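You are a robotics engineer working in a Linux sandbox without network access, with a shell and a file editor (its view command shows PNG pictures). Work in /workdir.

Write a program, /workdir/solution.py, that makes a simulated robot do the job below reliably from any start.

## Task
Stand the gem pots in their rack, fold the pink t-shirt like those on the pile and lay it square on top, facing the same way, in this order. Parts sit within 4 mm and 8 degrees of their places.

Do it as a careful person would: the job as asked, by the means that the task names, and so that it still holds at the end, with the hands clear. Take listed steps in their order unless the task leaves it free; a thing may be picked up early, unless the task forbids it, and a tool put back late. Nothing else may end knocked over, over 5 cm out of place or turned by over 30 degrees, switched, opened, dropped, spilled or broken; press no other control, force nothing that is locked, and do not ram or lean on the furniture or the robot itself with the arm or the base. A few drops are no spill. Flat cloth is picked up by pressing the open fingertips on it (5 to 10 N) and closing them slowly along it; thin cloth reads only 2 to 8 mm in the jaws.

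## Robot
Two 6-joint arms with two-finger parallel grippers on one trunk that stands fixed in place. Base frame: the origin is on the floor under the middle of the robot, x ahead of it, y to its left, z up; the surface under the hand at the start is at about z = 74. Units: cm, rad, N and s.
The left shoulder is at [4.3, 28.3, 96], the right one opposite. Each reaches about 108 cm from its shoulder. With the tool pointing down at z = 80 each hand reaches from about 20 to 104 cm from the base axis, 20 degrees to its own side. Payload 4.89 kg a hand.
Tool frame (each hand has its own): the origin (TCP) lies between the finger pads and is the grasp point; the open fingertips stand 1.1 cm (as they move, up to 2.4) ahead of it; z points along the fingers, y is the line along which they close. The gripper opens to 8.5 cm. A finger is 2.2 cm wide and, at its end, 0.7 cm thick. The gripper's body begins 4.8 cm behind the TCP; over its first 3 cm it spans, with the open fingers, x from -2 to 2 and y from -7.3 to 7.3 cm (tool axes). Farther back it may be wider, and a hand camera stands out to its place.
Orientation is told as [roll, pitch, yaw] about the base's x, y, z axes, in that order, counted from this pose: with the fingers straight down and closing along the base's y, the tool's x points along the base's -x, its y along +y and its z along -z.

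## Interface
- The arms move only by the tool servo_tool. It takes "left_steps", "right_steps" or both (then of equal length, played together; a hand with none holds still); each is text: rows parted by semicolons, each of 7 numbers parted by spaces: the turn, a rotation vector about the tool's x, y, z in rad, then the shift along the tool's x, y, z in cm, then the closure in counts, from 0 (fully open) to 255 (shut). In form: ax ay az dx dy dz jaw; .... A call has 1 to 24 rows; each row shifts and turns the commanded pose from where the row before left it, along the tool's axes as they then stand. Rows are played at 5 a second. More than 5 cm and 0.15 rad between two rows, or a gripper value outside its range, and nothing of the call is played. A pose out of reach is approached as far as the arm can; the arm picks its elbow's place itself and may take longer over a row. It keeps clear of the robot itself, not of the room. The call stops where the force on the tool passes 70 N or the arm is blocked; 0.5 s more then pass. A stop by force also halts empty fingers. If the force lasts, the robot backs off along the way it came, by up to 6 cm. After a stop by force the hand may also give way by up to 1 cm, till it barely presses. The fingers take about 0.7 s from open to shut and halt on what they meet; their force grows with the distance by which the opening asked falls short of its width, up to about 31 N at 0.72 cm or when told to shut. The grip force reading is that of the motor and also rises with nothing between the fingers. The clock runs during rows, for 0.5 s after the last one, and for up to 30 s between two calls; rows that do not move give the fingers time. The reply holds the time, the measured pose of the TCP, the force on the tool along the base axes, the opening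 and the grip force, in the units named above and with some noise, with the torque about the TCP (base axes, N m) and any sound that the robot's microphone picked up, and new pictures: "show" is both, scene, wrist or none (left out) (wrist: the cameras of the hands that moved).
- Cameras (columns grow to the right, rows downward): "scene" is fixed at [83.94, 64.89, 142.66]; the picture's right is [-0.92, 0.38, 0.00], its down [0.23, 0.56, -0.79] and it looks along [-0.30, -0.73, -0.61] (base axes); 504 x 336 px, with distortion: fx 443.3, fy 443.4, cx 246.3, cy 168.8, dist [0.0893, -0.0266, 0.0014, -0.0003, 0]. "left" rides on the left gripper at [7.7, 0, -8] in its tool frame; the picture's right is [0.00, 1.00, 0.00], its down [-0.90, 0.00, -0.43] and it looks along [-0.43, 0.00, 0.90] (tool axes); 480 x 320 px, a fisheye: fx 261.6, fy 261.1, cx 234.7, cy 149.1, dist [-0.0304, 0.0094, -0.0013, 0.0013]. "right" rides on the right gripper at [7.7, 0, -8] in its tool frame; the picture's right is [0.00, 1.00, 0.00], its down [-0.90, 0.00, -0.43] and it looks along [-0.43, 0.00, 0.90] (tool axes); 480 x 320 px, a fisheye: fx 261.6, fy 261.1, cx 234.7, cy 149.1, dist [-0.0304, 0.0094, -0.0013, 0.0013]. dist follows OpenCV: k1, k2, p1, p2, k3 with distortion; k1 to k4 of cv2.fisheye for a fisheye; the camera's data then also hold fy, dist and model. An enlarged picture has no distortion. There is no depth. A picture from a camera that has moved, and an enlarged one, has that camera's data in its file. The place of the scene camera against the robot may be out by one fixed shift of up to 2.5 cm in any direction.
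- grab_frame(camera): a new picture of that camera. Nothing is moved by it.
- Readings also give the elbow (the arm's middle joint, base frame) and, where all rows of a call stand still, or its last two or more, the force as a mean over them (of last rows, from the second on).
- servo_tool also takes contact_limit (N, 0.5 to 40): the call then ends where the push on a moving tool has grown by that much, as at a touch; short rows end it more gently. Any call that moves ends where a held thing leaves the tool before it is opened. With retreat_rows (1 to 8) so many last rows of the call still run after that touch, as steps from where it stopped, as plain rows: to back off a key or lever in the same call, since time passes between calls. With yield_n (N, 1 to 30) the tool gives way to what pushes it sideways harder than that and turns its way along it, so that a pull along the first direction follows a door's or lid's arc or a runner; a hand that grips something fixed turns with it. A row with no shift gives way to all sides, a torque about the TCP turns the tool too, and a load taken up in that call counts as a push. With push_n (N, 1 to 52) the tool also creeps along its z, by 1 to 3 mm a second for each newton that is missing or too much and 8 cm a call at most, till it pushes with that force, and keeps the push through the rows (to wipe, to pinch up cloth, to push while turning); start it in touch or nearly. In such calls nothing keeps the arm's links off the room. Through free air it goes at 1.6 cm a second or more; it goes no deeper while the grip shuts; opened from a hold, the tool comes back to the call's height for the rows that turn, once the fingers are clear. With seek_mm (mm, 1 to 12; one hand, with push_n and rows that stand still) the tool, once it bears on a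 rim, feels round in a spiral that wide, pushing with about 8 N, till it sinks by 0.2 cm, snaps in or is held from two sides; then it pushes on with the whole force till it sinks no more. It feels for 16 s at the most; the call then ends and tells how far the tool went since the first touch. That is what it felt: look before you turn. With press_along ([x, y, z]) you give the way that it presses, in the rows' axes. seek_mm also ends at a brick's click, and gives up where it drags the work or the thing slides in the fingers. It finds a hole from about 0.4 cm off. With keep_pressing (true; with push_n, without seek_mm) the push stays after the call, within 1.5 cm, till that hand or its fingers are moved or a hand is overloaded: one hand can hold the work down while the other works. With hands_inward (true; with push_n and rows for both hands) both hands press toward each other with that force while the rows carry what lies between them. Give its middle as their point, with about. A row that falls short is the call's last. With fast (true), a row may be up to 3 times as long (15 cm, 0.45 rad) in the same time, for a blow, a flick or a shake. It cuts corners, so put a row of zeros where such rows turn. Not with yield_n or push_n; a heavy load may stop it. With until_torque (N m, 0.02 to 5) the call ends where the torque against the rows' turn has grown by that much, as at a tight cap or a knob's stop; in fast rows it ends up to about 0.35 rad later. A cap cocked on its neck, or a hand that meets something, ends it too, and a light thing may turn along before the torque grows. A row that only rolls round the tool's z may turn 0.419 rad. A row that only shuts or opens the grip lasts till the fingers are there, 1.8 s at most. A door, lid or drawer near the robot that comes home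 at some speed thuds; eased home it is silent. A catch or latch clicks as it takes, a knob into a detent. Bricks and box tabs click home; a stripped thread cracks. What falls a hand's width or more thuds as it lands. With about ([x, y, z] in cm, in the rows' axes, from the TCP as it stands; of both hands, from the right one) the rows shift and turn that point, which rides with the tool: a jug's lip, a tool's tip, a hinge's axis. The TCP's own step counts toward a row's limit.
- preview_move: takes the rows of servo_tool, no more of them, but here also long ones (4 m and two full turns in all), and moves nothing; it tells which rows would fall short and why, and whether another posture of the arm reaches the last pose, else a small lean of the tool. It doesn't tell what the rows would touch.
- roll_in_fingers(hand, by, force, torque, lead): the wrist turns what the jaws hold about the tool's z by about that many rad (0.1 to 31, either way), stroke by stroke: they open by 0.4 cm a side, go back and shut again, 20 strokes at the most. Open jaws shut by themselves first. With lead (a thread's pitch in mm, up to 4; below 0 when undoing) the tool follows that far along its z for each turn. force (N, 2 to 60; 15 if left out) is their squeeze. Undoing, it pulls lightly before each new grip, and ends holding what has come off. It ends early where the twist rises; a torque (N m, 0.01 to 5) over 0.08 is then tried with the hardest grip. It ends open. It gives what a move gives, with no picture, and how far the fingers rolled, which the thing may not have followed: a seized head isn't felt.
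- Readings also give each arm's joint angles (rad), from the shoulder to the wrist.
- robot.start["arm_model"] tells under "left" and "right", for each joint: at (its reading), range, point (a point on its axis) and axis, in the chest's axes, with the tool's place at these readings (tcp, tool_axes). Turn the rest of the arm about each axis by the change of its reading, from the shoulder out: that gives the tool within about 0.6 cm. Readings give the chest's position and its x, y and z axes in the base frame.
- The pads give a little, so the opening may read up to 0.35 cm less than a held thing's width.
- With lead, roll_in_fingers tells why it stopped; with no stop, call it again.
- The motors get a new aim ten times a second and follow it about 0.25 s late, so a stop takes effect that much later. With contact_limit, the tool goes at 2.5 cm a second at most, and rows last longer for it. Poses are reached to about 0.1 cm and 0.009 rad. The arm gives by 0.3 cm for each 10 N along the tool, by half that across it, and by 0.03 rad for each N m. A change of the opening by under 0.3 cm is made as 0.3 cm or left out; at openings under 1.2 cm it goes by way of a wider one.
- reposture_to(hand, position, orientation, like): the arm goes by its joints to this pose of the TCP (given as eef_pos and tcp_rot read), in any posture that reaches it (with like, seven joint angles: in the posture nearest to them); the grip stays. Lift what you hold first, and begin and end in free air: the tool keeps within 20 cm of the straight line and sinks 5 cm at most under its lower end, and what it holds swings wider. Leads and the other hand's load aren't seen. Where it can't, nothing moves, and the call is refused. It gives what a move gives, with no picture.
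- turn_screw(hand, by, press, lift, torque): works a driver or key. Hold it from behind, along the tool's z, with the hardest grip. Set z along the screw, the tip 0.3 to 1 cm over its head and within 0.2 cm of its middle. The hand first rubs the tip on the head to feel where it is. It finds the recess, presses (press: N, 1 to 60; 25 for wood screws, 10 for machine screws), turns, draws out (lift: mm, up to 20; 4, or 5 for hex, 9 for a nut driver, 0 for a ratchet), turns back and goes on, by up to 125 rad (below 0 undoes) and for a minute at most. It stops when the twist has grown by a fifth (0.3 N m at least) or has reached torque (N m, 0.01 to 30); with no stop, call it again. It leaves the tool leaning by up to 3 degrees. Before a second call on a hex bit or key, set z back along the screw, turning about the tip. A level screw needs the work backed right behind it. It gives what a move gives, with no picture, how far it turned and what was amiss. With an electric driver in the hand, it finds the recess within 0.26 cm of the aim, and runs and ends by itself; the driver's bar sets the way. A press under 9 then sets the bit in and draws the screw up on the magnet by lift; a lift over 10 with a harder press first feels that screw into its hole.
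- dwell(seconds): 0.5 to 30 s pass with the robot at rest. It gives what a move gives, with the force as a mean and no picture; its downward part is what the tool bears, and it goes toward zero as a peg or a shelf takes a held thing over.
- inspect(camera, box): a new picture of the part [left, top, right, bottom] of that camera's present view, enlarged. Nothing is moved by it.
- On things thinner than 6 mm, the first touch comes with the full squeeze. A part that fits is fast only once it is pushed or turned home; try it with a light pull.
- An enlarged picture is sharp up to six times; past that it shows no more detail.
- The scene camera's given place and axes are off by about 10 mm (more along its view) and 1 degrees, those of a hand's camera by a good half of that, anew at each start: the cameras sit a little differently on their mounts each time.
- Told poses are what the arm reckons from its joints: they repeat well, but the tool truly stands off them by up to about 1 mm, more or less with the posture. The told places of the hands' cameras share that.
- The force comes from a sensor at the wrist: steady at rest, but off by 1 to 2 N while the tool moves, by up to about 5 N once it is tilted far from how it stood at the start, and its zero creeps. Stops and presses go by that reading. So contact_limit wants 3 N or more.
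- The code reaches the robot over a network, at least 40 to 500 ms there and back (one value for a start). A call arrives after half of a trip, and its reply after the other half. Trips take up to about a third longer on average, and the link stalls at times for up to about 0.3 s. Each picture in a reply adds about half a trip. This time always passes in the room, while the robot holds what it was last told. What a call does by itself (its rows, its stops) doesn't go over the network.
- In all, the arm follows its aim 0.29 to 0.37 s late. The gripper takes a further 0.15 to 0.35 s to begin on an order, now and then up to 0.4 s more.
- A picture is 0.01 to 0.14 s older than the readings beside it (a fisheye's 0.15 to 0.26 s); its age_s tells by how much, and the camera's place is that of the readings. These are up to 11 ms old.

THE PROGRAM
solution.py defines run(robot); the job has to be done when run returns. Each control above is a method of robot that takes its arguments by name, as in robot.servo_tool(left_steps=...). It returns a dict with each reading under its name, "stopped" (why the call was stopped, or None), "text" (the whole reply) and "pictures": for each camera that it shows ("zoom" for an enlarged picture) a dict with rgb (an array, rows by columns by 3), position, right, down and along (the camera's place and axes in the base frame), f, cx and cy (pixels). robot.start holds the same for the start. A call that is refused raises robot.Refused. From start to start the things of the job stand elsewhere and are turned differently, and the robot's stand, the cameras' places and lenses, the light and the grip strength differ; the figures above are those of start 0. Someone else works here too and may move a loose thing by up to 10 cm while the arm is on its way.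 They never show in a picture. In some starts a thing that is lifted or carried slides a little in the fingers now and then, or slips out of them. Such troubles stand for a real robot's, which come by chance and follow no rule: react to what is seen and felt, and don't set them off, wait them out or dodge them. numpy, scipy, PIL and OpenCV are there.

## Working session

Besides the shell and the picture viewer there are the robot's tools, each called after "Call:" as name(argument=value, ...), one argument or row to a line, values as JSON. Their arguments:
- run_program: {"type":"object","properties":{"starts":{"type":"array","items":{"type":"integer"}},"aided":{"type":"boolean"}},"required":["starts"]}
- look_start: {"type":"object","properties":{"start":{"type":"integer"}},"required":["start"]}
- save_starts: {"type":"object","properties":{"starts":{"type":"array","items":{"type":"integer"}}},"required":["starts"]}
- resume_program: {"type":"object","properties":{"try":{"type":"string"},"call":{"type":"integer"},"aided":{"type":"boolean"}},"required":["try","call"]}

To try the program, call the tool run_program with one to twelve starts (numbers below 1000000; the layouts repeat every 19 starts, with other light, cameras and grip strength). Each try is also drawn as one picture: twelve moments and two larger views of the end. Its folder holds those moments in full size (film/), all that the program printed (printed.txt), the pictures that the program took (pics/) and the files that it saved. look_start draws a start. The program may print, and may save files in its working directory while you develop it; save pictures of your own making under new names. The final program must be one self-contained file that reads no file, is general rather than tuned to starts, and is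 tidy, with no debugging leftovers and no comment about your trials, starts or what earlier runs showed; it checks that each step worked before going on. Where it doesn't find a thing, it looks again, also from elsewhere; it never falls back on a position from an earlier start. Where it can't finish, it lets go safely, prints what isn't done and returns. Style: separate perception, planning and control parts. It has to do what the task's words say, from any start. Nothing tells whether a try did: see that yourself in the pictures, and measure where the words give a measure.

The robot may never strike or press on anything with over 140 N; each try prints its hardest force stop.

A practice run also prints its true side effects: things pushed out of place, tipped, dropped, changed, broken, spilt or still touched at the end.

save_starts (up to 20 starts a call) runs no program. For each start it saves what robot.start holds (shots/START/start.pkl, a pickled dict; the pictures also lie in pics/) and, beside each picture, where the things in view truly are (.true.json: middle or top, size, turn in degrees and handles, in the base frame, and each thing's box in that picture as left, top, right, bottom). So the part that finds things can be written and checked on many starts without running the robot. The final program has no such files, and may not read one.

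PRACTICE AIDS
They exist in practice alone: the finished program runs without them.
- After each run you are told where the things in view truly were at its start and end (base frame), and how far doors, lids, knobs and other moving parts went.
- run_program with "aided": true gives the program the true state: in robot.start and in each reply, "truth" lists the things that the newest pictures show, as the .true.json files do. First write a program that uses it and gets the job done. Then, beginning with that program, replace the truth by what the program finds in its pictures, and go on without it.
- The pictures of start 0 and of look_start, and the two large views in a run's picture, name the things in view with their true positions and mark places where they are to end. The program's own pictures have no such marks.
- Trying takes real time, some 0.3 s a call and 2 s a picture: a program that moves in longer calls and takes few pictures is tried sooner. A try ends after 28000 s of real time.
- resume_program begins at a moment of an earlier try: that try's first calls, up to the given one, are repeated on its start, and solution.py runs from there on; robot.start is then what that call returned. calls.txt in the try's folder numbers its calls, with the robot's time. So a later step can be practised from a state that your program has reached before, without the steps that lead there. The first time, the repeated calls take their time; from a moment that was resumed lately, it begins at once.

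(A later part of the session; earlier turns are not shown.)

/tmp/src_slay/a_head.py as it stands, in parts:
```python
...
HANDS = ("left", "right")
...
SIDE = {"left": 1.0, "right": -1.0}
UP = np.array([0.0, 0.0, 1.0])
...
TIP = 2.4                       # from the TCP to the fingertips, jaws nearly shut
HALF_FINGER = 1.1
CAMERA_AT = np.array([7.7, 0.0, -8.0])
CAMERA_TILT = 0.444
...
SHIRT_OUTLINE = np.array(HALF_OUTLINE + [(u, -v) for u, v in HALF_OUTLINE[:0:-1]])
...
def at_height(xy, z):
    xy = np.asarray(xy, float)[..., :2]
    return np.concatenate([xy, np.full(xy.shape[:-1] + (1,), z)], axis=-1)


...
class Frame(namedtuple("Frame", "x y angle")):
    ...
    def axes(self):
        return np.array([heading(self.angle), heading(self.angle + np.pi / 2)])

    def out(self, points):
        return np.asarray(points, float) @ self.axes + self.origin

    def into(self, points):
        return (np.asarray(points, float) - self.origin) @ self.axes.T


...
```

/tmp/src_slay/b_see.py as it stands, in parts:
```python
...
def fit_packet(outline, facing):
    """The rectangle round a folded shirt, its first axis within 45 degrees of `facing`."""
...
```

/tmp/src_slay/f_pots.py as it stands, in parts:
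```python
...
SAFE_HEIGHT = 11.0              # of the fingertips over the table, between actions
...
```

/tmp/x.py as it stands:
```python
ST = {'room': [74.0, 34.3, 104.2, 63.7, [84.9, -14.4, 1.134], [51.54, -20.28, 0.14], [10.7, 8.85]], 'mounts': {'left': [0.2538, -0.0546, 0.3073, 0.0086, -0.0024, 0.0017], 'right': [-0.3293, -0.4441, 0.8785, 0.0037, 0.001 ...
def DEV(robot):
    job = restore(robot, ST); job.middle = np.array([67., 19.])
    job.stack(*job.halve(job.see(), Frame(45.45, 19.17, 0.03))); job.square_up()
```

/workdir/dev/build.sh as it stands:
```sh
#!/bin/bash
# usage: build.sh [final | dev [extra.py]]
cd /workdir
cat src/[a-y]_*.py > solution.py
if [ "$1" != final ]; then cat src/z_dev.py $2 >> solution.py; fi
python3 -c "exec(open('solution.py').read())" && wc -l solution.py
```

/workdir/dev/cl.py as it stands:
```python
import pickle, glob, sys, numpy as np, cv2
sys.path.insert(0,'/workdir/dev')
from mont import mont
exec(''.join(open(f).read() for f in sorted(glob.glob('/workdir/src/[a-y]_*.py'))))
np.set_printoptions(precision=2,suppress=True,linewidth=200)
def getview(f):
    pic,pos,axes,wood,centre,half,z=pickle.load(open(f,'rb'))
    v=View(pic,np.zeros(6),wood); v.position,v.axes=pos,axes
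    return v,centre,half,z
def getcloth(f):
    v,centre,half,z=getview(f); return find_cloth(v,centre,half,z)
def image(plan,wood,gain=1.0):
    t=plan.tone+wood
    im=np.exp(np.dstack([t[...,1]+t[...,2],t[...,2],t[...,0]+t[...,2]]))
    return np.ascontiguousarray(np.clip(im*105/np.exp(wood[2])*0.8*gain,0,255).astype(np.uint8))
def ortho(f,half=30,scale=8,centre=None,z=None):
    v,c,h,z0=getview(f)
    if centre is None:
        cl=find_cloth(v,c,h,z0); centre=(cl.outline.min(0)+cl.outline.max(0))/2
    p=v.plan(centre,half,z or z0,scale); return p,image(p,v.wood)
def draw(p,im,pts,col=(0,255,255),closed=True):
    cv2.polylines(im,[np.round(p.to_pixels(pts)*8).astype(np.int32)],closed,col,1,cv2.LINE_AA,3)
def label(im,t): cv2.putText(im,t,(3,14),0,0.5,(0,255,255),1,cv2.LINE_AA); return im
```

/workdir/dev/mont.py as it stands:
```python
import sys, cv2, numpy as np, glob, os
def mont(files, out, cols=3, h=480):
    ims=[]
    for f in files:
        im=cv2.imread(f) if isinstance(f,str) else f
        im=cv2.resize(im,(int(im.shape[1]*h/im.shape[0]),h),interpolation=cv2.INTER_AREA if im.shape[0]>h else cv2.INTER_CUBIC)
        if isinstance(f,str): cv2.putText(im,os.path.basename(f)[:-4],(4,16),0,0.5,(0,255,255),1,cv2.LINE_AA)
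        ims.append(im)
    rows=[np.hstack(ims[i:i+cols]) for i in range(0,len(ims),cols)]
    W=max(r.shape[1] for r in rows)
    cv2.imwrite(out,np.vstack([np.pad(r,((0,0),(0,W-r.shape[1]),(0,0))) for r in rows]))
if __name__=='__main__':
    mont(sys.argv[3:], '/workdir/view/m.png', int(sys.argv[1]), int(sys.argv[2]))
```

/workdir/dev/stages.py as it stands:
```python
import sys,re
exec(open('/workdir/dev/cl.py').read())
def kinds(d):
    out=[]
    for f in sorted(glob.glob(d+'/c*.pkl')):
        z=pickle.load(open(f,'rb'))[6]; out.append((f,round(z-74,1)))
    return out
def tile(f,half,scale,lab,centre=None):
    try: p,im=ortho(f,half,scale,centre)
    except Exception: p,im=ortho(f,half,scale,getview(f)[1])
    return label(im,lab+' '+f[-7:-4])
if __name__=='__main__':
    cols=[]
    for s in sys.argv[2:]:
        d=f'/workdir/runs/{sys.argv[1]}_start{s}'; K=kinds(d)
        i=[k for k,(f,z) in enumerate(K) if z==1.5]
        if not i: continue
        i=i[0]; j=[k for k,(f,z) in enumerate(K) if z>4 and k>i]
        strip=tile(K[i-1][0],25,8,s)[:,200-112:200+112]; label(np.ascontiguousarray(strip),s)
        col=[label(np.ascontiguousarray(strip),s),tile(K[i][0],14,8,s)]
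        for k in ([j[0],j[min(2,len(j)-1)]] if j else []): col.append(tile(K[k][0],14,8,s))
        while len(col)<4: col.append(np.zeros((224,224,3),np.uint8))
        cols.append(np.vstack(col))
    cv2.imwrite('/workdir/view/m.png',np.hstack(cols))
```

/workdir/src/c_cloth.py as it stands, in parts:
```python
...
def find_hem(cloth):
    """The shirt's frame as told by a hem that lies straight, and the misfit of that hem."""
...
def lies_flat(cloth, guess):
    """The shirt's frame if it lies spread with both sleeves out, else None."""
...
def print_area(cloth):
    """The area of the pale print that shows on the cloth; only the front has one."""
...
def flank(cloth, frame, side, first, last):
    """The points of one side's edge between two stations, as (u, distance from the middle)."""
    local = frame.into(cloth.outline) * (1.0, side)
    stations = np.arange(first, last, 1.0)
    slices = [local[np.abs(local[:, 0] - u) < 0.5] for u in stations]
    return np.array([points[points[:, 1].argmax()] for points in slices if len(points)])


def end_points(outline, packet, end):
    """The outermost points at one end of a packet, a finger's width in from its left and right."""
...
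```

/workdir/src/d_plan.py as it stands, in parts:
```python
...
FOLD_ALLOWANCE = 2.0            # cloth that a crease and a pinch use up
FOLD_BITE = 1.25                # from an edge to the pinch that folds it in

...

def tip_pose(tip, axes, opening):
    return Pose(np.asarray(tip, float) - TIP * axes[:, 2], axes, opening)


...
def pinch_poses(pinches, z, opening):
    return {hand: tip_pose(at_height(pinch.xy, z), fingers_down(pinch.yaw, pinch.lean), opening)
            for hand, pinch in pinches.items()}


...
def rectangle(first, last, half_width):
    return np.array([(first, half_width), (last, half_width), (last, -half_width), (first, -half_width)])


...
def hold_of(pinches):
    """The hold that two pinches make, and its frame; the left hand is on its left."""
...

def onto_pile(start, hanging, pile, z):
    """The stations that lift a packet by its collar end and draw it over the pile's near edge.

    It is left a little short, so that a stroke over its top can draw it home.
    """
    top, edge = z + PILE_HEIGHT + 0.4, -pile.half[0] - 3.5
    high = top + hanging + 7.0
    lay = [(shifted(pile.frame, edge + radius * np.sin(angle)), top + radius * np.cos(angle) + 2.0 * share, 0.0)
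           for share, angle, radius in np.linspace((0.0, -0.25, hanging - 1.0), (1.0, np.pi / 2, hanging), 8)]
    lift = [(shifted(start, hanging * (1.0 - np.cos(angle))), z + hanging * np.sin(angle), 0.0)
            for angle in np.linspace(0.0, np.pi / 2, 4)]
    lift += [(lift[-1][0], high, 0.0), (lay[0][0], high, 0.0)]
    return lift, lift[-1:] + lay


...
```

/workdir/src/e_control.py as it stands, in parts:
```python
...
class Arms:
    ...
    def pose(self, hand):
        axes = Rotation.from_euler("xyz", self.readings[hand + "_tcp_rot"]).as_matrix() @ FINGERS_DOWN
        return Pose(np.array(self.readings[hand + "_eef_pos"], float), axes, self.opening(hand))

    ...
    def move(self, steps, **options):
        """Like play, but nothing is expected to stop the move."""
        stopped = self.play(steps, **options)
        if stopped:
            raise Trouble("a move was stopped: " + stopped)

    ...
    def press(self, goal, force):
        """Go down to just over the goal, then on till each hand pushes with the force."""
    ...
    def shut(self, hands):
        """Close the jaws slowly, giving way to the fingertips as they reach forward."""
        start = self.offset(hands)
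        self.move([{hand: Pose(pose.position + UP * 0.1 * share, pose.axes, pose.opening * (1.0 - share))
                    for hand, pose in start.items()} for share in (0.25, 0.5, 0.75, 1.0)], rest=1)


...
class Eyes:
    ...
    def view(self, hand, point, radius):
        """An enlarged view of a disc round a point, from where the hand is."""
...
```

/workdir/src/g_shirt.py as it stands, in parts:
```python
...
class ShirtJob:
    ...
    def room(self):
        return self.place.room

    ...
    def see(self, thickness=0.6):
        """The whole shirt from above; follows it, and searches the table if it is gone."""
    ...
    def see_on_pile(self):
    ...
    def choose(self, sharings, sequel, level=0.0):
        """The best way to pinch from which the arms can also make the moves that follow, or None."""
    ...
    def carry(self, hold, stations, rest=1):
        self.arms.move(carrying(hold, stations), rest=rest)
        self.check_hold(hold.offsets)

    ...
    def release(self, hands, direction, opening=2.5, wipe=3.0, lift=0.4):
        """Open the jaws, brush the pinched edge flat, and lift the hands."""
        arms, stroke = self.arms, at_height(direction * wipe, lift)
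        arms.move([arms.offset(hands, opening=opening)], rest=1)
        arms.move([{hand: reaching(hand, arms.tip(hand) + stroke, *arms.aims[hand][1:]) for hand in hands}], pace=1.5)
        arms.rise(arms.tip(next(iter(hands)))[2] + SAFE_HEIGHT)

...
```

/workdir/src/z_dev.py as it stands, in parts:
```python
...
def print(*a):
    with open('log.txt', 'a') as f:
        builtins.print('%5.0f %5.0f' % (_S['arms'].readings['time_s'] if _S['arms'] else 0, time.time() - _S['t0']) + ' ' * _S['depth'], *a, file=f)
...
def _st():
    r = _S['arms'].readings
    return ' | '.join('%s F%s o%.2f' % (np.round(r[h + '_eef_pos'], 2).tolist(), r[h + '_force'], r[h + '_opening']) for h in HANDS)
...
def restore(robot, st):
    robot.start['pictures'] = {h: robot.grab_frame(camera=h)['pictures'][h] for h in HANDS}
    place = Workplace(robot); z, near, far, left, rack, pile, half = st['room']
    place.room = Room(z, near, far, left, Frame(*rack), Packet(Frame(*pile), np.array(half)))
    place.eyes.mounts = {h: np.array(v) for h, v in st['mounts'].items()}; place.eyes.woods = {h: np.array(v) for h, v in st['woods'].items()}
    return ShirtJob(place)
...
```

```bash
cd /workdir; python3 - <<'E'
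import re
p='src/d_plan.py'; s=open(p).read()
s=s.replace('''def onto_pile(start, hanging, pile, z):''','''def scooping(hold, frame, z, opening):
    """Poses that shut the jaws on a packet's edge, tilted so that the outer fingertips sweep the table."""
    steps = []
    for gap in [*np.linspace(opening, 1.4, 9), 0.0]:
        slope = PRESSED_PACKET / (max(gap, 1.4) + FINGER_END)
        height = PRESSED_PACKET - slope * max(gap, 1.4) / 2 + fingertip_lead(gap) - TIP
        poses = hold.poses(frame, z + height, np.arcsin(slope))
        steps.append({hand: pose._replace(opening=gap) for hand, pose in poses.items()})
    return steps


def onto_pile(start, hanging, pile, z):''')
s=s.replace('''def tip_pose(tip, axes, opening):''','''def fingertip_lead(opening):
    """How far the fingertips stand ahead of the TCP; they swing forward as the jaws shut."""
    return TIP - 5.67 + np.sqrt(5.7 ** 2 - (opening / 2 - 0.59) ** 2)


def tip_pose(tip, axes, opening):''')
s=s.replace('''FOLD_BITE = 1.25 ''','''PRESSED_PACKET = 0.8            # the thickness of the halved shirt under a fingertip
FOLD_BITE = 1.25 ''')
open(p,'w').write(s)
p='src/a_head.py'; s=open(p).read()
s=s.replace("HALF_FINGER = 1.1\n","HALF_FINGER, FINGER_END = 1.1, 0.7\n")
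open(p,'w').write(s)
E
grep STATE runs/032_start20/log.txt | sed -E 's/.*STATE /ST = /' > /tmp/st20.py; sed -n '198,208p' runs/032_start20/calls.txt | cut -c1-120
cat > /tmp/scoop.py <<'E'
def snap(job, tag, pts):
    ims = []
    for h in HANDS:
        v = job.eyes.view(h, at_height(pts[h], job.room.z + 1.0), 14.0)
        pickle.dump((v.picture, v.position, v.axes, v.wood, pts[h], 14, job.room.z + 0.4), open('s_%s_%s.pkl' % (tag, h), 'wb'))
        cv2.imwrite('s_%s_%s.png' % (tag, h), np.asarray(v.picture['rgb'])[..., ::-1])
    print('snap', tag, _st())
def DEV(robot):
    job = restore(robot, ST); arms = job.arms; z = job.room.z
    cloth = job.see(1.5); packet = fit_packet(cloth.outline, 0.0)
    shoulders = end_points(cloth.outline, packet, -1.0)
    edges = packet.frame.into(shoulders)[:, 0]
    grip, apart, opening = edges.max() + 1.8, max(packet.half[1] - 2.4, 6.4), 6.4
    print('PACKET', packet, edges, grip)
    sharing = {hand: (packet.frame.out((grip, SIDE[hand] * apart)), packet.frame.axes[0]) for hand in HANDS}
    way = job.choose([sharing], lambda way: [])
    hold, start = hold_of(way)
    pts = {h: way[h].xy for h in HANDS}
    steps = scooping(hold, start, z, opening)
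    arms.move([pinch_poses(way, z + SAFE_HEIGHT, opening)])
    arms.press(steps[0], 6.5)
    sunk = {h: UP * (steps[0][h].position - arms.aims[h].position)[2] for h in HANDS}
    print('sunk', sunk)
    steps = [{h: p._replace(position=p.position - sunk[h]) for h, p in s.items()} for s in steps]
    snap(job, '0', pts)
    arms.move(steps[1:7], rest=1); snap(job, '1', pts)
    arms.move(steps[7:], rest=2); snap(job, '2', pts)
    lift, lay = onto_pile(start, packet.half[0] - grip - opening / 2 + 1.0, job.room.pile, z)
    job.carry(hold, [(start, z + 0.7, 0.38), lift[1]]); snap(job, '3', pts)
    job.carry(hold, lift[1:], rest=6)
    job.carry(hold, lay)
    job.release(HANDS, job.room.pile.frame.axes[0], 4.0, 7.0, 0.0)
    job.see_on_pile()
E
cat /tmp/st20.py /tmp/scoop.py > /tmp/x.py; dev/build.sh dev /tmp/x.py
```

```text
198 412.1 s servo_tool
199 412.2 s inspect
200 417.4 s servo_tool
201 419.9 s servo_tool
202 421.3 s servo_tool
203 422.7 s servo_tool
204 424.1 s servo_tool
205 425.6 s servo_tool
206 427.0 s servo_tool
207 428.5 s servo_tool
208 429.9 s servo_tool
1832 solution.py
```

```bash
cd /workdir; awk '$2>325 && $2<350' runs/032_start20/calls.txt
```

```text
161 326.2 s servo_tool
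162 328.0 s servo_tool
163 329.4 s servo_tool
164 330.9 s servo_tool
165 336.5 s servo_tool
166 337.9 s servo_tool
167 338.1 s inspect
168 342.2 s servo_tool
169 342.4 s inspect
170 342.9 s preview_move
171 347.0 s servo_tool
172 348.6 s servo_tool
```

Call:
resume_program(
  try="runs/032_start20",
  call=167,
  aided=true,
)

```text
start 20: the program ran to its end; ended at 389 s after 32 calls; force stops 0; side effects: none; picture: runs/033_start20/film.png
truly, at the start (base frame, cm): pot rack middle [71.0, -20.5, 74.8], turned 82.0 degrees; gem pot middle [64.9, 0.6, 75.9], turned 32.0 degrees; gem pot middle [35.1, 0.8, 75.9], turned 138.0 degrees; gem pot middle [43.8, -3.4, 75.9], turned -127.0 degrees; pink t-shirt middle [48.5, 21.6, 76.6], its own corners (two of the hem, then the upper outer ends) [[50.0, 20.5, 74.1], [48.2, 26.9, 74.1], [47.1, 30.9, 74.5], [52.9, 12.7, 74.1]], the middle of its top edge [51.4, 32.7, 74.1], 24% lying open; folded green t-shirt middle [46.2, -27.1, 77.1], turned -90.0 degrees; folded white t-shirt middle [47.2, -26.8, 75.0], turned -92.0 degrees; wide petal ring middle [55.8, -46.7, 75.1], turned -90.0 degrees; wide petal ring middle [40.8, -46.7, 75.1], turned -80.0 degrees
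truly, at the end (base frame, cm): pot rack middle [71.0, -20.5, 74.8], turned 82.0 degrees; gem pot middle [72.0, -13.8, 76.5], turned 26.0 degrees; gem pot middle [70.0, -27.3, 76.5], turned 132.0 degrees; gem pot middle [71.0, -20.4, 76.5], turned -132.0 degrees; pink t-shirt middle [43.7, -27.1, 79.5], its own corners (two of the hem, then the upper outer ends) [[53.8, -22.6, 79.6], [53.1, -30.4, 79.6], [44.7, -22.1, 79.5], [47.9, -29.6, 79.2]], the middle of its top edge [53.6, -28.9, 78.8], 27% lying open; folded green t-shirt middle [46.2, -27.1, 77.1], turned -90.0 degrees; folded white t-shirt middle [47.2, -26.8, 75.0], turned -92.0 degrees; wide petal ring middle [55.8, -46.7, 75.1], turned -90.0 degrees; wide petal ring middle [40.8, -46.7, 75.1], turned -80.0 degrees
```

```bash
cd /workdir; d=runs/033_start20; grep -vE "cannot" $d/log.txt | sed -E 's/ +/ /g' | cut -c1-220; python3 dev/mont.py 5 270 $d/s_{0,1,2,3}_left.png $d/c01.png $d/s_{0,1,2,3}_right.png $d/c02.png
```

```text
 341 1046 PACKET Packet(frame=Frame(x=np.float64(50.448767361060824), y=np.float64(15.289603675493224), angle=np.float64(-0.02431709149662896)), half=array([11.42, 9.68])) [-10. -11.35] -8.198165039592817
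 341 1047 < choose = {l:([42.43 22.76] -1.60 0.00) r:([42.08 8.21] 1.55 0.00)} 
 354 1098 < press = None [42.22, 22.82, 76.22] F[-1.3, 0.9, 6.5] o6.48 | [41.77, 8.21, 76.35] F[0.7, 0.2, 4.5] o6.41
 354 1098 sunk {'left': array([0. , 0. , 0.2]), 'right': array([0. , 0. , 0.04])}
 354 1103 snap 0 [42.22, 22.82, 76.22] F[-1.3, 0.9, 6.5] o6.48 | [41.77, 8.21, 76.35] F[0.7, 0.2, 4.5] o6.41
 357 1127 snap 1 [41.93, 22.78, 76.76] F[0.1, -0.2, 5.0] o2.66 | [41.54, 8.23, 76.88] F[0.3, 1.2, 2.6] o2.59
 360 1157 snap 2 [41.62, 22.76, 76.94] F[0.1, -0.6, 9.6] o0.72 | [41.21, 8.25, 76.93] F[1.3, 2.0, 6.0] o0.79
 362 1184 snap 3 [44.76, 22.71, 85.14] F[-0.3, -0.2, -0.1] o0.65 | [44.35, 8.12, 85.03] F[0.4, 0.9, -0.9] o0.72
 388 1309 ONPILE off [-1. -0.13] ang 0.8 size [21.66 19.57] fill 0.93
 388 1309 TRUTH [43.7, -27.1, 79.5] [[35.4, -17.6, 79.3], [34.3, -36.0, 80.0], [54.9, -35.9, 79.4], [54.7, -17.8, 80.1]] 81.7 [53.6, -28.9, 78.8]
 388 1309 TRUTH [46.2, -27.1, 77.1] -90.0 
 388 1309 END
```

View /workdir/view/m.png

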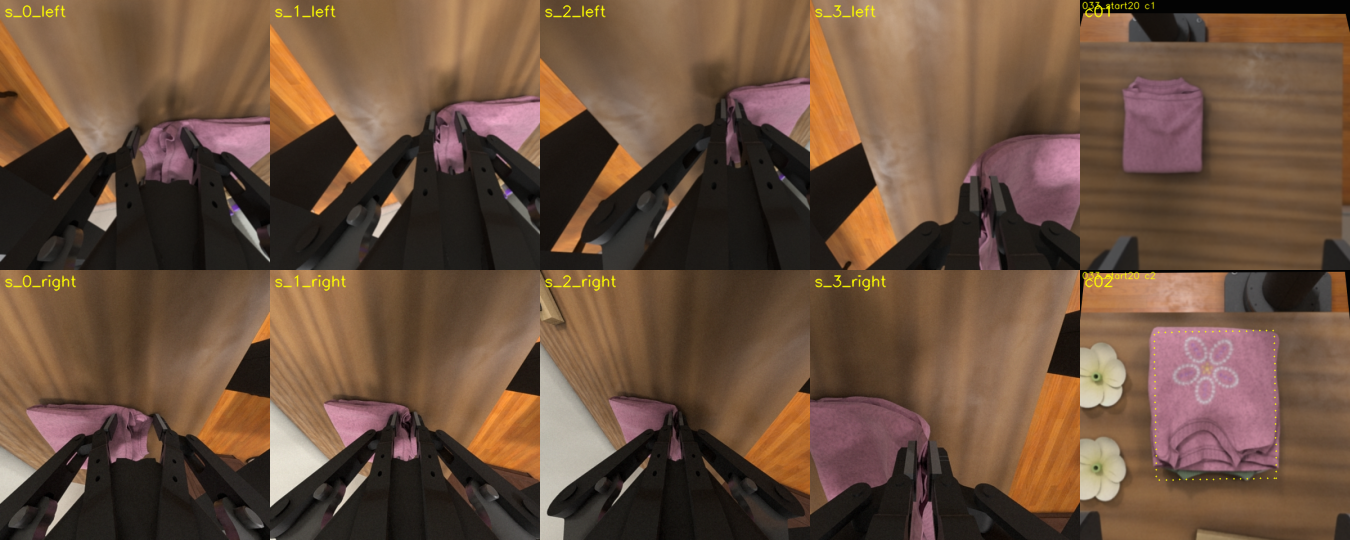

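```bash
cd /workdir; cat > /tmp/t25.py <<'E'
exec(open('/workdir/dev/stages.py').read().split("if __name__")[0])
ims=[tile('/workdir/runs/033_start20/c02.pkl',13,16,'20 new'),tile('/workdir/runs/032_start28/c10.pkl',13,16,'28'),tile('/workdir/runs/032_start26/c09.pkl',13,16,'26')]
cv2.imwrite('/workdir/view/m.png',np.hstack(ims))
E
python3 /tmp/t25.py && echo ok; grep -h TRUTH runs/032_start{26,28}/log.txt
```

```text
ok
  465  1766 TRUTH [50.5, -36.1, 79.5]  [[41.1, -45.3, 79.8], [60.5, -45.1, 79.4], [61.7, -27.4, 78.6], [41.9, -26.6, 79.1]] 81.6 [60.7, -38.3, 78.6]
  465  1766 TRUTH [51.8, -36.2, 77.1] -90.0   
  485  1940 TRUTH [49.2, -15.8, 79.4]  [[40.2, -6.9, 79.0], [40.0, -24.5, 80.2], [60.8, -24.6, 79.3], [60.6, -6.7, 78.4]] 81.8 [59.0, -17.4, 79.0]
  485  1940 TRUTH [50.5, -15.8, 77.1] -89.0   
```

View /workdir/view/m.png

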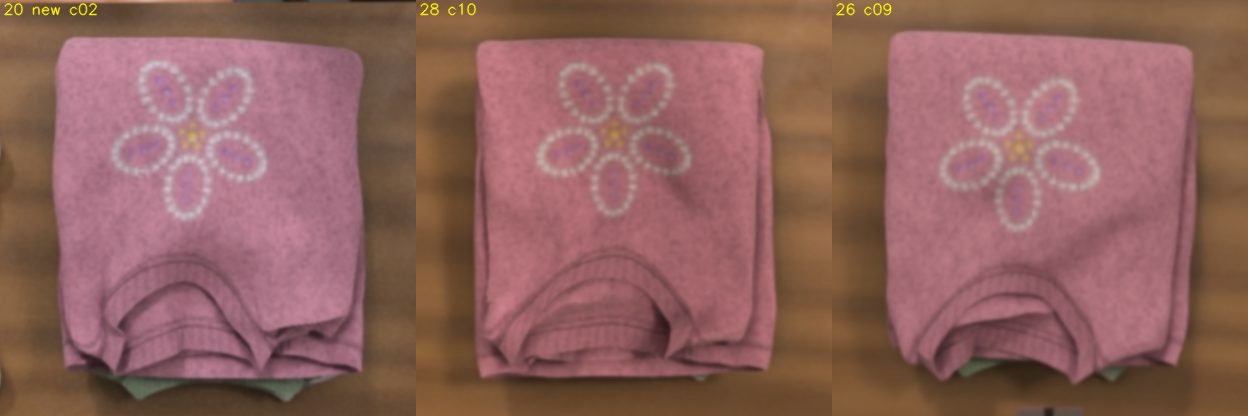

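```bash
cd /workdir; cat > /tmp/t26.py <<'E'
exec(open('/workdir/dev/stages.py').read().split("if __name__")[0])
def collar(c,fr):
    l=fr.into(c.outline); top=l[l[:,0]<6]
    a=top[(top[:,1]>2)&(top[:,1]<8)]; b=top[(top[:,1]<-2)&(top[:,1]>-8)]
    a=a[a[:,0].argmin()]; b=b[b[:,0].argmin()]
    return (a+b)/2
ims=[]
for s in (19,20,22,23,26,28,30,31,32,34):
    d=f'/workdir/runs/032_start{s}'; K=kinds(d)
    i=[k for k,(f,z) in enumerate(K) if z==1.5][0]
    cs=[getcloth(K[k][0]) for k in (i-3,i-2,i-1)]
    g,m=find_hem(cs[0]); fr=lies_flat(cs[0],g)
    if fr is None: print(s,'no'); continue
    out=[]
    for c in cs:
        r=[[np.median(flank(c,fr,side,a,b)[:,1]) for a,b in ((5,12),(21,28),(33,40))] for side in (-1,1)]
        out.append('R%s L%s col%s'%(np.round(r[0],1),np.round(r[1],1),collar(c,fr).round(1)))
    print(s,' | '.join(out))
    if s in (20,26,23,28):
        for k in (i-3,i-2):
            p,im=ortho(K[k][0],27,7,fr.out((21,0))); draw(p,im,fr.out(SHIRT_OUTLINE)); ims.append(label(im,str(s)))
mont(ims,'/workdir/view/m.png',4,378)
E
python3 /tmp/t26.py
```

```text
19 R[22.1 15.9 16.2] L[21.6 16.1 15.8] col[ 0.2 -0.4] | R[8.7 9.  9.4] L[20.1 15.4 15.1] col[ 0.5 -0.5] | R[8.3 8.4 8.4] L[ 9.8 10.1 10.3] col[ 0.9 -0.1]
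20 R[23.  15.8 16.1] L[19.9 16.  15.7] col[ 0.3 -0.2] | R[8.4 9.1 9.2] L[20.  15.5 15.2] col[ 0.6 -0.6] | R[7.9 8.4 8.3] L[10.7 10.6 10.7] col[0.8 0.2]
22 R[20.5 15.9 15.9] L[20.2 16.1 15.9] col[ 0.2 -0.4] | R[9.1 9.4 9.6] L[19.4 15.2 15. ] col[ 0.5 -1. ] | R[8.6 8.7 8.3] L[8.8 8.9 8.9] col[ 1.  -0.4]
23 R[22.2 15.9 15.6] L[21.6 15.7 15.6] col[0.4 0.7] | R[9.3 9.4 9.7] L[19.5 15.2 14.7] col[ 0.7 -0.2] | R[9.1 9.  8.9] L[ 9.3  9.6 10.5] col[0.8 0.2]
26 R[20.9 15.9 15.7] L[19.7 15.7 15.6] col[0.3 0.3] | R[8.1 9.  9.4] L[19.1 15.  14.6] col[ 0.8 -0. ] | R[7.6 8.3 8.5] L[10.5 10.1 10.2] col[1.  0.6]
28 R[21.3 15.7 15.9] L[20.4 15.8 15.8] col[0. 0.] | R[8.3 8.9 9.4] L[20.5 15.6 15.4] col[ 0.5 -0.3] | R[7.9 8.3 8.7] L[9.4 9.5 9.7] col[0.7 0.1]
30 R[21.1 16.  15.7] L[21.9 15.8 15.8] col[ 0.  -0.4] | R[8.9 9.4 9.5] L[20.2 15.4 15.2] col[ 0.4 -0.7] | R[8.9 9.4 9.5] L[8.9 9.  9.8] col[ 0.5 -0.7]
31 R[21.9 15.8 15.8] L[20.8 15.9 15.8] col[ 0.1 -0.5] | R[ 9.   9.5 10. ] L[19.7 15.3 15. ] col[ 0.6 -1.1] | R[8.6 9.1 9.3] L[ 9.5  9.4 10. ] col[ 0.9 -0.5]
32 R[18.8 15.8 15.6] L[20.2 15.7 15.7] col[0.  0.2] | R[8.5 9.3 9.4] L[20.  15.6 15.3] col[0.1 0.1] | R[8.4 9.1 8.7] L[9.  9.3 9.4] col[0.4 0.5]
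34 R[22.2 15.8 15.5] L[20.1 15.5 15.6] col[0.3 0.2] | R[9.2 9.7 9.9] L[20.  15.3 15.2] col[0.5 0.1] | R[8.6 9.  9.2] L[8.7 8.8 8.9] col[0.7 0.7]
```

View /workdir/view/m.png

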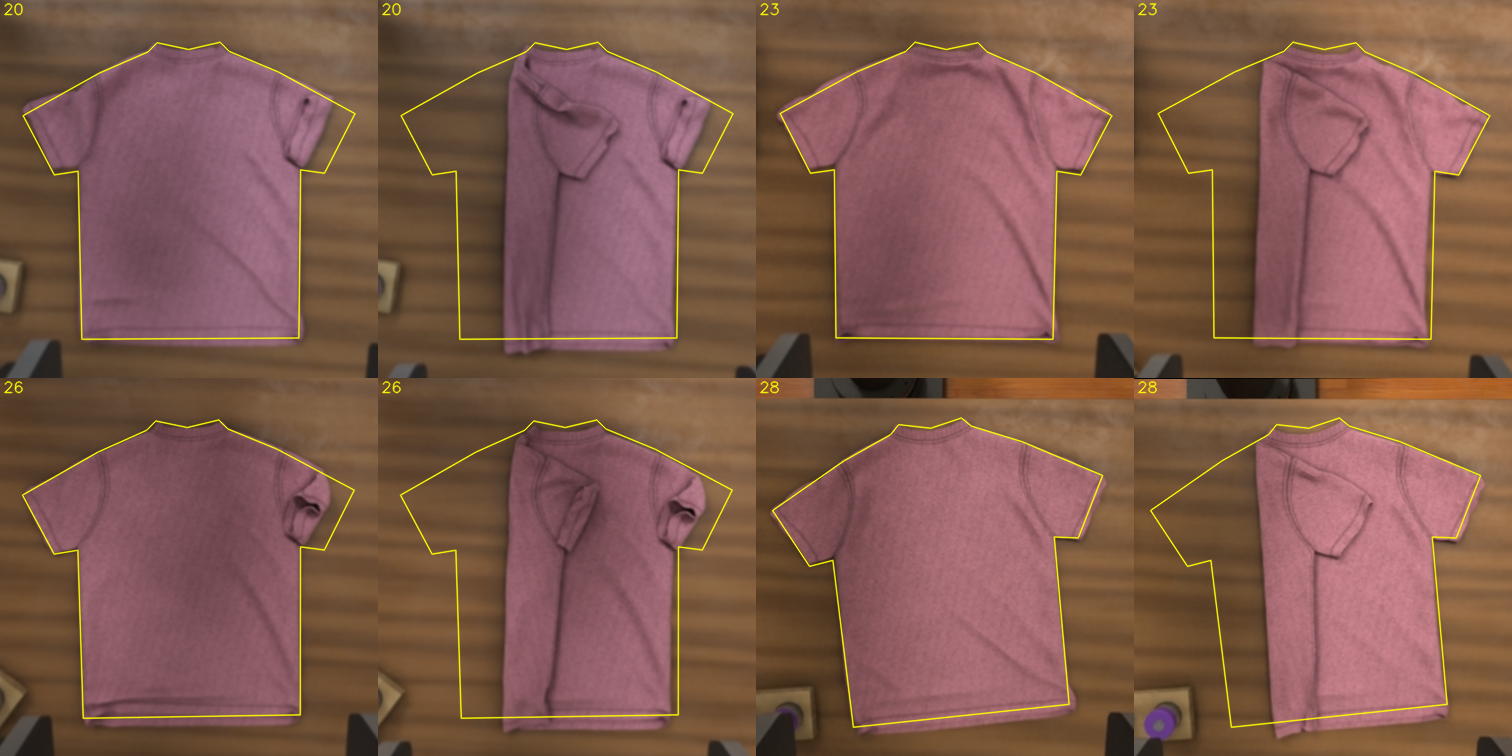

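```bash
cd /workdir; cat > /tmp/t27.py <<'E'
exec(open('/workdir/dev/stages.py').read().split("if __name__")[0])
import os
run=sys.argv[1]; ims=[]
for a in sys.argv[2:]:
    s,first,last=(a.split(':')+['0','99'])[:3] if ':' not in a else a.split(':')
    d=f'/workdir/runs/{run}_start{s}'
    for f,z in kinds(d):
        n=int(f[-6:-4]); v,c,h,z0=getview(f)
        if z!=0.6 or h<40 or not int(first)<=n<=int(last): continue
        cl=getcloth(f)
        if cl is None: continue
        g,m=find_hem(cl)
        mid=(cl.outline.min(0)+cl.outline.max(0))/2
        p,im=ortho(f,28,3.5,mid)
        if m<1.3: draw(p,im,g.out(rectangle(30,42.3,15.5)))
        ims.append(label(im,'%s c%d h%.2f p%.0f a%.0f'%(s,n,m,print_area(cl),cl.area)))
print(len(ims)); mont(ims,'/workdir/view/m.png',8,196)
E
sed -i 's/cv2.putText(im,t,(3,14),0,0.5,/cv2.putText(im,t,(3,14),0,0.42,/' dev/cl.py; cp /tmp/t27.py dev/lays.py; python3 dev/lays.py 032 22:11:99 23:11:99 31:11:99 34:1:14
```

```text
45
```

View /workdir/view/m.png

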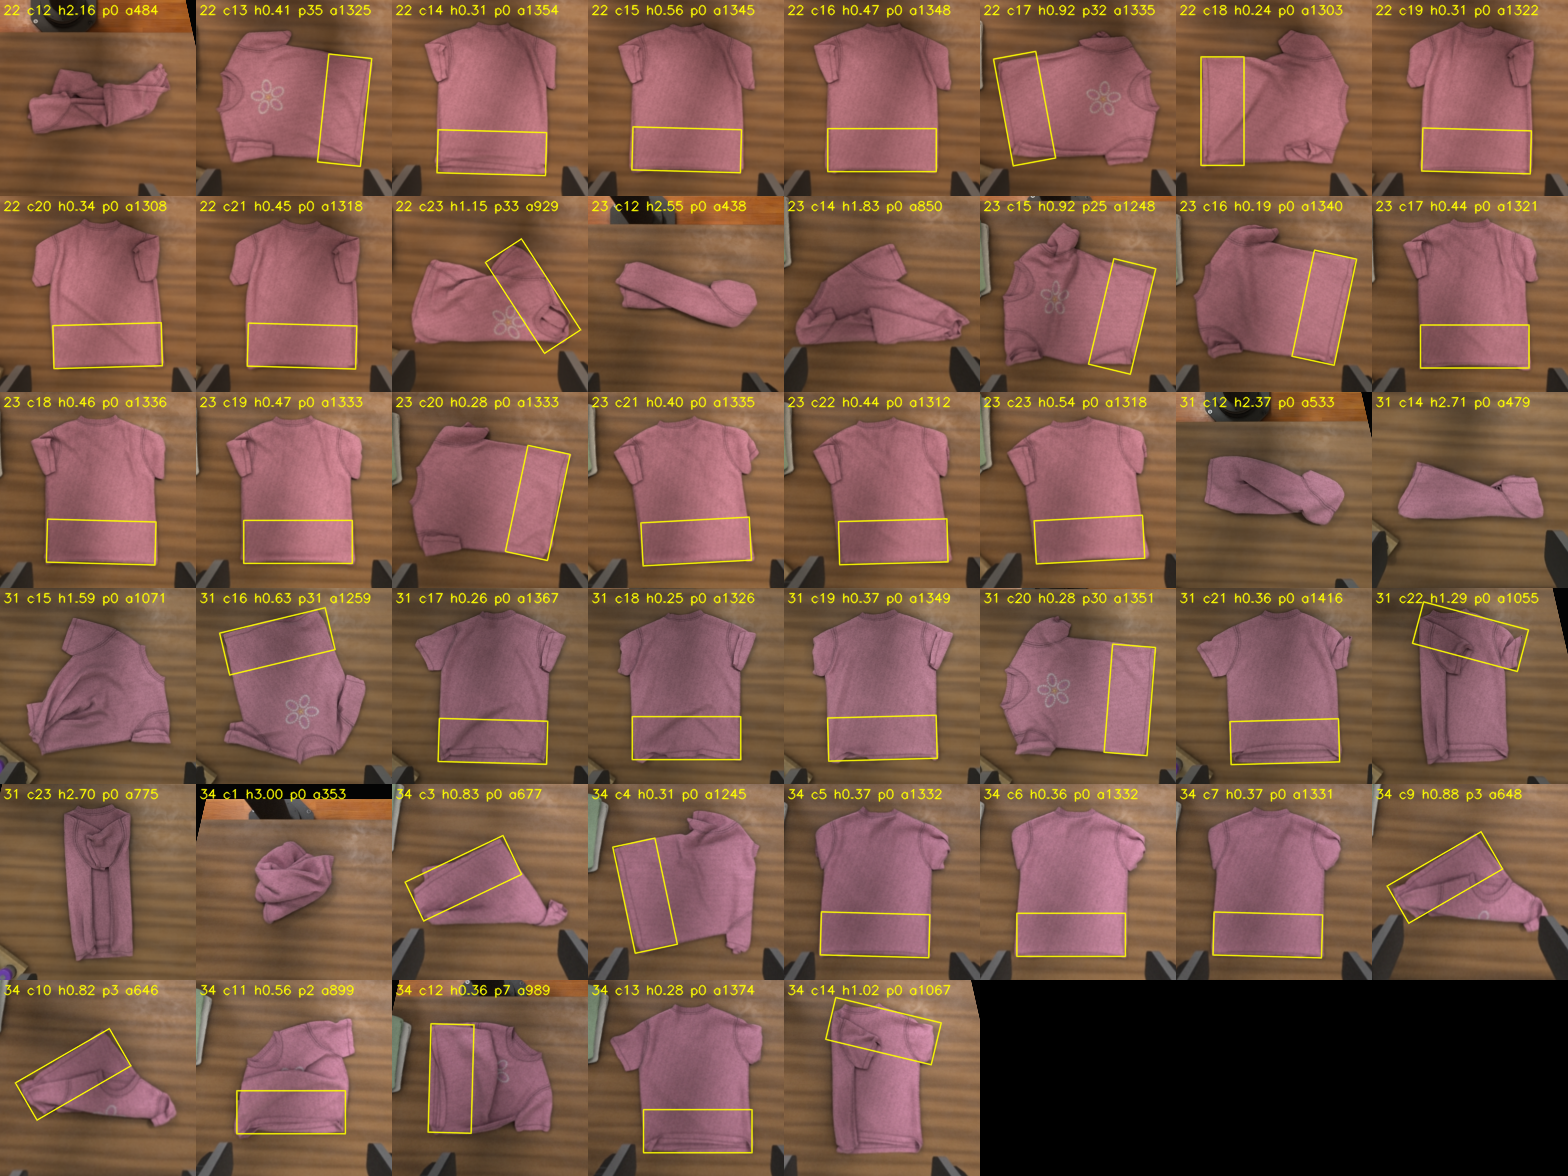

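```bash
cd /workdir; python3 dev/lays.py 032 30:1:99 34:17:99 19:11:99; grep -E "cannot|choose|> |Shirt" runs/032_start30/log.txt | sed -E 's/ +/ /g' | cut -c1-150 | sed -n '1,26p'; grep -E "cannot|choose|> |Shirt|survey|STATE|place_for" runs/032_start35/log.txt | sed -E 's/ +/ /g' | cut -c1-330
```

```text
33
 144 134 > lay_by_ends ( Cloth(a=353 whole=True))
 144 135 > draw_out ( ([71.66 31.19] [-0.86 0.51]))
 144 138 < choose = {l:([71.66 31.19] 1.03 0.00)} 
 171 349 < choose = {r:([57.04 12.14] 0.27 0.00)} 
 213 628 > lay_by_hem ( Cloth(a=964 whole=True) (93.59 46.87 -3.04) True)
 213 633 < choose = {l:([52.54 55.23] -1.47 0.00) r:([54.91 29.61] 1.68 0.00)} 
 263 851 > fold_over ( (41.28 28.34 1.60) ([53.35 14.83] [82.16 24.9 ]) 3.00 3.60)
 263 851 < choose = {l:([82.16 24.9 ] 0.03 0.00) r:([53.35 14.83] 0.03 0.00)} 
 293 961 > fold_over ( (40.69 46.16 -1.54) ([50.84 59.26] [82.3 51.96]) 3.00 3.60)
 293 961 < choose = None 
 293 962 < choose = {l:([50.84 59.26] 0.03 0.00)} 
 315 1059 > fold_over ( (65.13 38.26 3.18) [[82.97 46.24] [83.8 31.7 ]] 3.20 3.00)
 315 1059 < choose = None 
 315 1060 < choose = {l:([82.97 46.24] -1.53 0.00)} 
 346 1239 Shirt: the shirt did not fold in half
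 350 1244 > lay_by_corners ( Cloth(a=501 whole=True) ([79.05 52.76] [79.05 25.02]))
 350 1246 > lay_by_ends ( Cloth(a=501 whole=True))
 350 1247 > draw_out ( ([45.37 31.47] [0.6 0.8]))
 350 1251 < choose = {l:([45.37 31.47] -0.65 0.00)} 
 380 1436 < choose = {r:([58.13 6.98] -0.12 0.00)} 
 436 1825 > lay_by_corners ( Cloth(a=824 whole=True) ([76.75 66.96] [76.75 20.82]))
 436 1829 < choose = {l:([67.27 66.79] -2.16 0.00) r:([58.29 39.11] 1.84 0.35)} 
 496 2055 > lay_by_corners ( Cloth(a=1245 whole=True) ([76.75 60.94] [76.75 26.84]))
 496 2059 < choose = {l:([61.1 63.47] 0.27 0.00) r:([42.91 42.58] 2.22 0.15)} 
 551 2312 > lay_by_ends ( Cloth(a=1110 whole=True))
 551 2313 > draw_out ( ([55.08 25.28] [-0.11 0.99]))
 3 5 < survey () = ([ 38.9 -15.18] [ 49.53 -19.15] [ 60.39 -26.91]) 
 129 114 STATE {'room': [74.0, (75.75), (77.25), (44.25), [(76.04795581927911), (-20.92032147252482), (1.8648424588798174)], [(45.24559323665472), (-42.77232829700127), (-0.04510083474102089)], [(10.733618063541275), (8.780125348070637)]], 'mounts': {'left': [(-0.124), (-0.5622), (0.6228), (0.0031), (-0.0009), (-0.0043)], 'right
 146 131 > lay_by_ends ( Cloth(a=355 whole=True))
 146 132 < place_for_dragging () = (76.75 -41.77 1.57) 
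 146 132 > draw_out ( ([63.37 0.87] [-0.67 0.74]))
 146 133 < place_for_dragging () = (76.75 -41.77 1.57) 
 146 135 cannot {l:P[63.37 0.87 76.4 ]}
 146 136 cannot {l:P[63.37 0.87 76.4 ]}
 146 137 cannot {l:P[62.76 0.32 76.25]}
 146 138 cannot {l:P[63.98 1.43 76.25]}
 146 138 < choose = None 
 ShirtJob(place).run()
```

View /workdir/view/m.png

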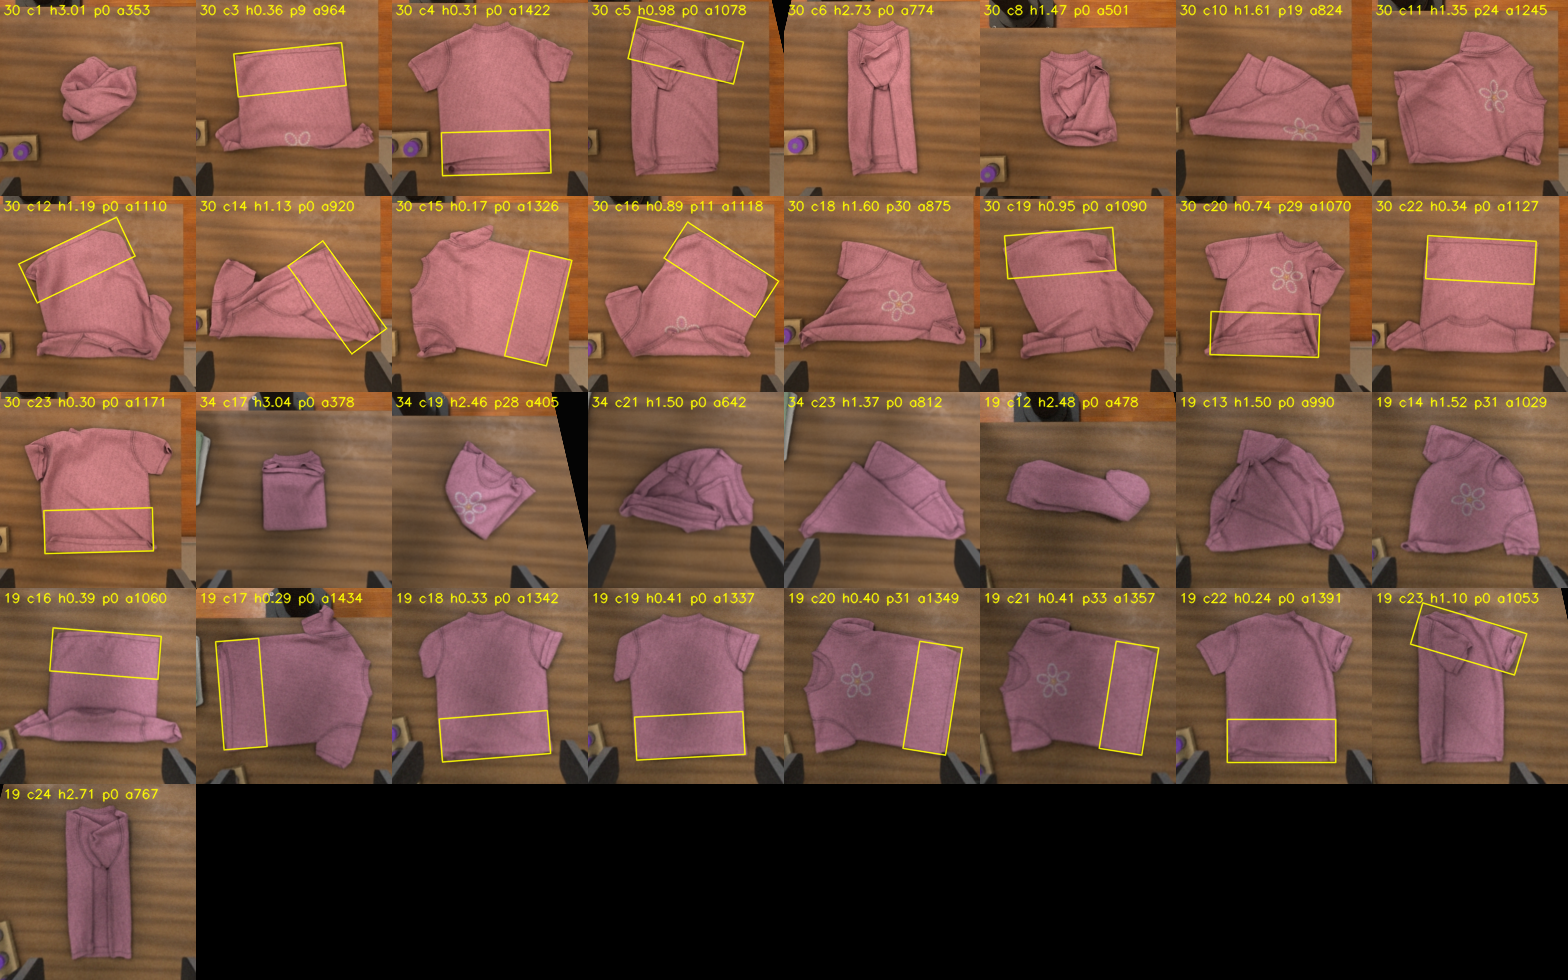

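```bash
cd /workdir; grep -h STATE runs/032_*/log.txt | sed -E "s/.*'room': //; s/[()]//g; s/([0-9]\.[0-9]{2})[0-9]+/\1/g; s/'mounts'.*'woods'//" | cut -c1-220; ls runs/032_start35/pics | grep zoom.png | head -4; ls shots | tr '\n' ' '; ls runs | sed -E 's/_start.*//' | uniq -c | tr '\n' ' '
```

```text
[74.0, 30.25, 98.75, 53.25, [83.13, -12.89, 0.23], [45.28, -32.02, 0.08], [10.90, 8.87]], : {'left': [0.28, -0.38, 4.28], 'right': [0.32, -0.38, 4.42]}}
[74.0, 28.75, 99.25, 59.75, [70.96, -20.39, 1.42], [45.59, -26.82, 0.01], [10.94, 8.89]], : {'left': [0.27, -0.34, 4.67], 'right': [0.29, -0.35, 4.60]}}
[74.0, 40.25, 109.75, 48.75, [91.64, -30.71, 1.22], [56.99, -36.10, 0.03], [10.55, 8.68]], : {'left': [0.37, -0.43, 4.46], 'right': [0.34, -0.38, 4.52]}}
[74.0, 25.75, 94.25, 63.75, [80.10, -18.43, 0.78], [40.50, -22.52, 0.05], [11.30, 9.14]], : {'left': [0.33, -0.43, 4.32], 'right': [0.32, -0.44, 4.20]}}
[74.0, 34.75, 104.75, 49.75, [88.59, -16.56, 2.48], [51.24, -35.61, 0.02], [10.76, 8.78]], : {'left': [0.32, -0.38, 4.61], 'right': [0.33, -0.41, 4.63]}}
[74.0, 32.75, 103.25, 70.25, [80.86, -5.14, 1.64], [51.11, -16.24, 0.02], [10.65, 8.73]], : {'left': [0.33, -0.44, 4.39], 'right': [0.35, -0.45, 4.39]}}
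[74.0, 34.75, 105.25, 69.25, [75.80, 9.10, 1.60], [50.90, -14.10, 0.01], [10.73, 8.84]], : {'left': [0.37, -0.48, 4.43], 'right': [0.32, -0.44, 4.61]}}
[74.0, 39.75, 110.75, 54.75, [91.71, -12.87, 0.91], [60.45, -31.51, -0.09], [10.87, 8.99]], : {'left': [0.25, -0.37, 4.39], 'right': [0.26, -0.36, 4.44]}}
[74.0, 24.75, 95.25, 58.75, [68.76, -12.25, 3.07], [38.93, -26.67, -0.00], [10.93, 8.97]], : {'left': [0.30, -0.40, 4.32], 'right': [0.30, -0.39, 4.39]}}
[74.0, 26.25, 94.25, 58.75, [68.43, -31.21, 3.06], [42.16, -26.79, -0.13], [10.89, 8.84]], : {'left': [0.28, -0.35, 4.42], 'right': [0.24, -0.34, 4.27]}}
[74.0, 75.75, 77.25, 44.25, [76.04, -20.92, 1.86], [45.24, -42.77, -0.04], [10.73, 8.78]], : {'left': [0.28, -0.39, 4.40], 'right': [0.28, -0.37, 4.53]}}
002_zoom.png
003_zoom.png
006_zoom.png
008_zoom.png
0 1 10 11 12 13 14 15 16 17 18 2 3 4 5 6 7 8 9       1 002       1 003       1 004       1 005       1 006       1 007       1 008       1 009       1 010       1 011       1 012       6 013       4 014       3 015      12 016       4 017       1 018       1 019       1 020       1 021       1 022       1 023       1 024       1 025       1 026       1 027       1 028       1 029       1 030       1 031      12 032       1 033 
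```

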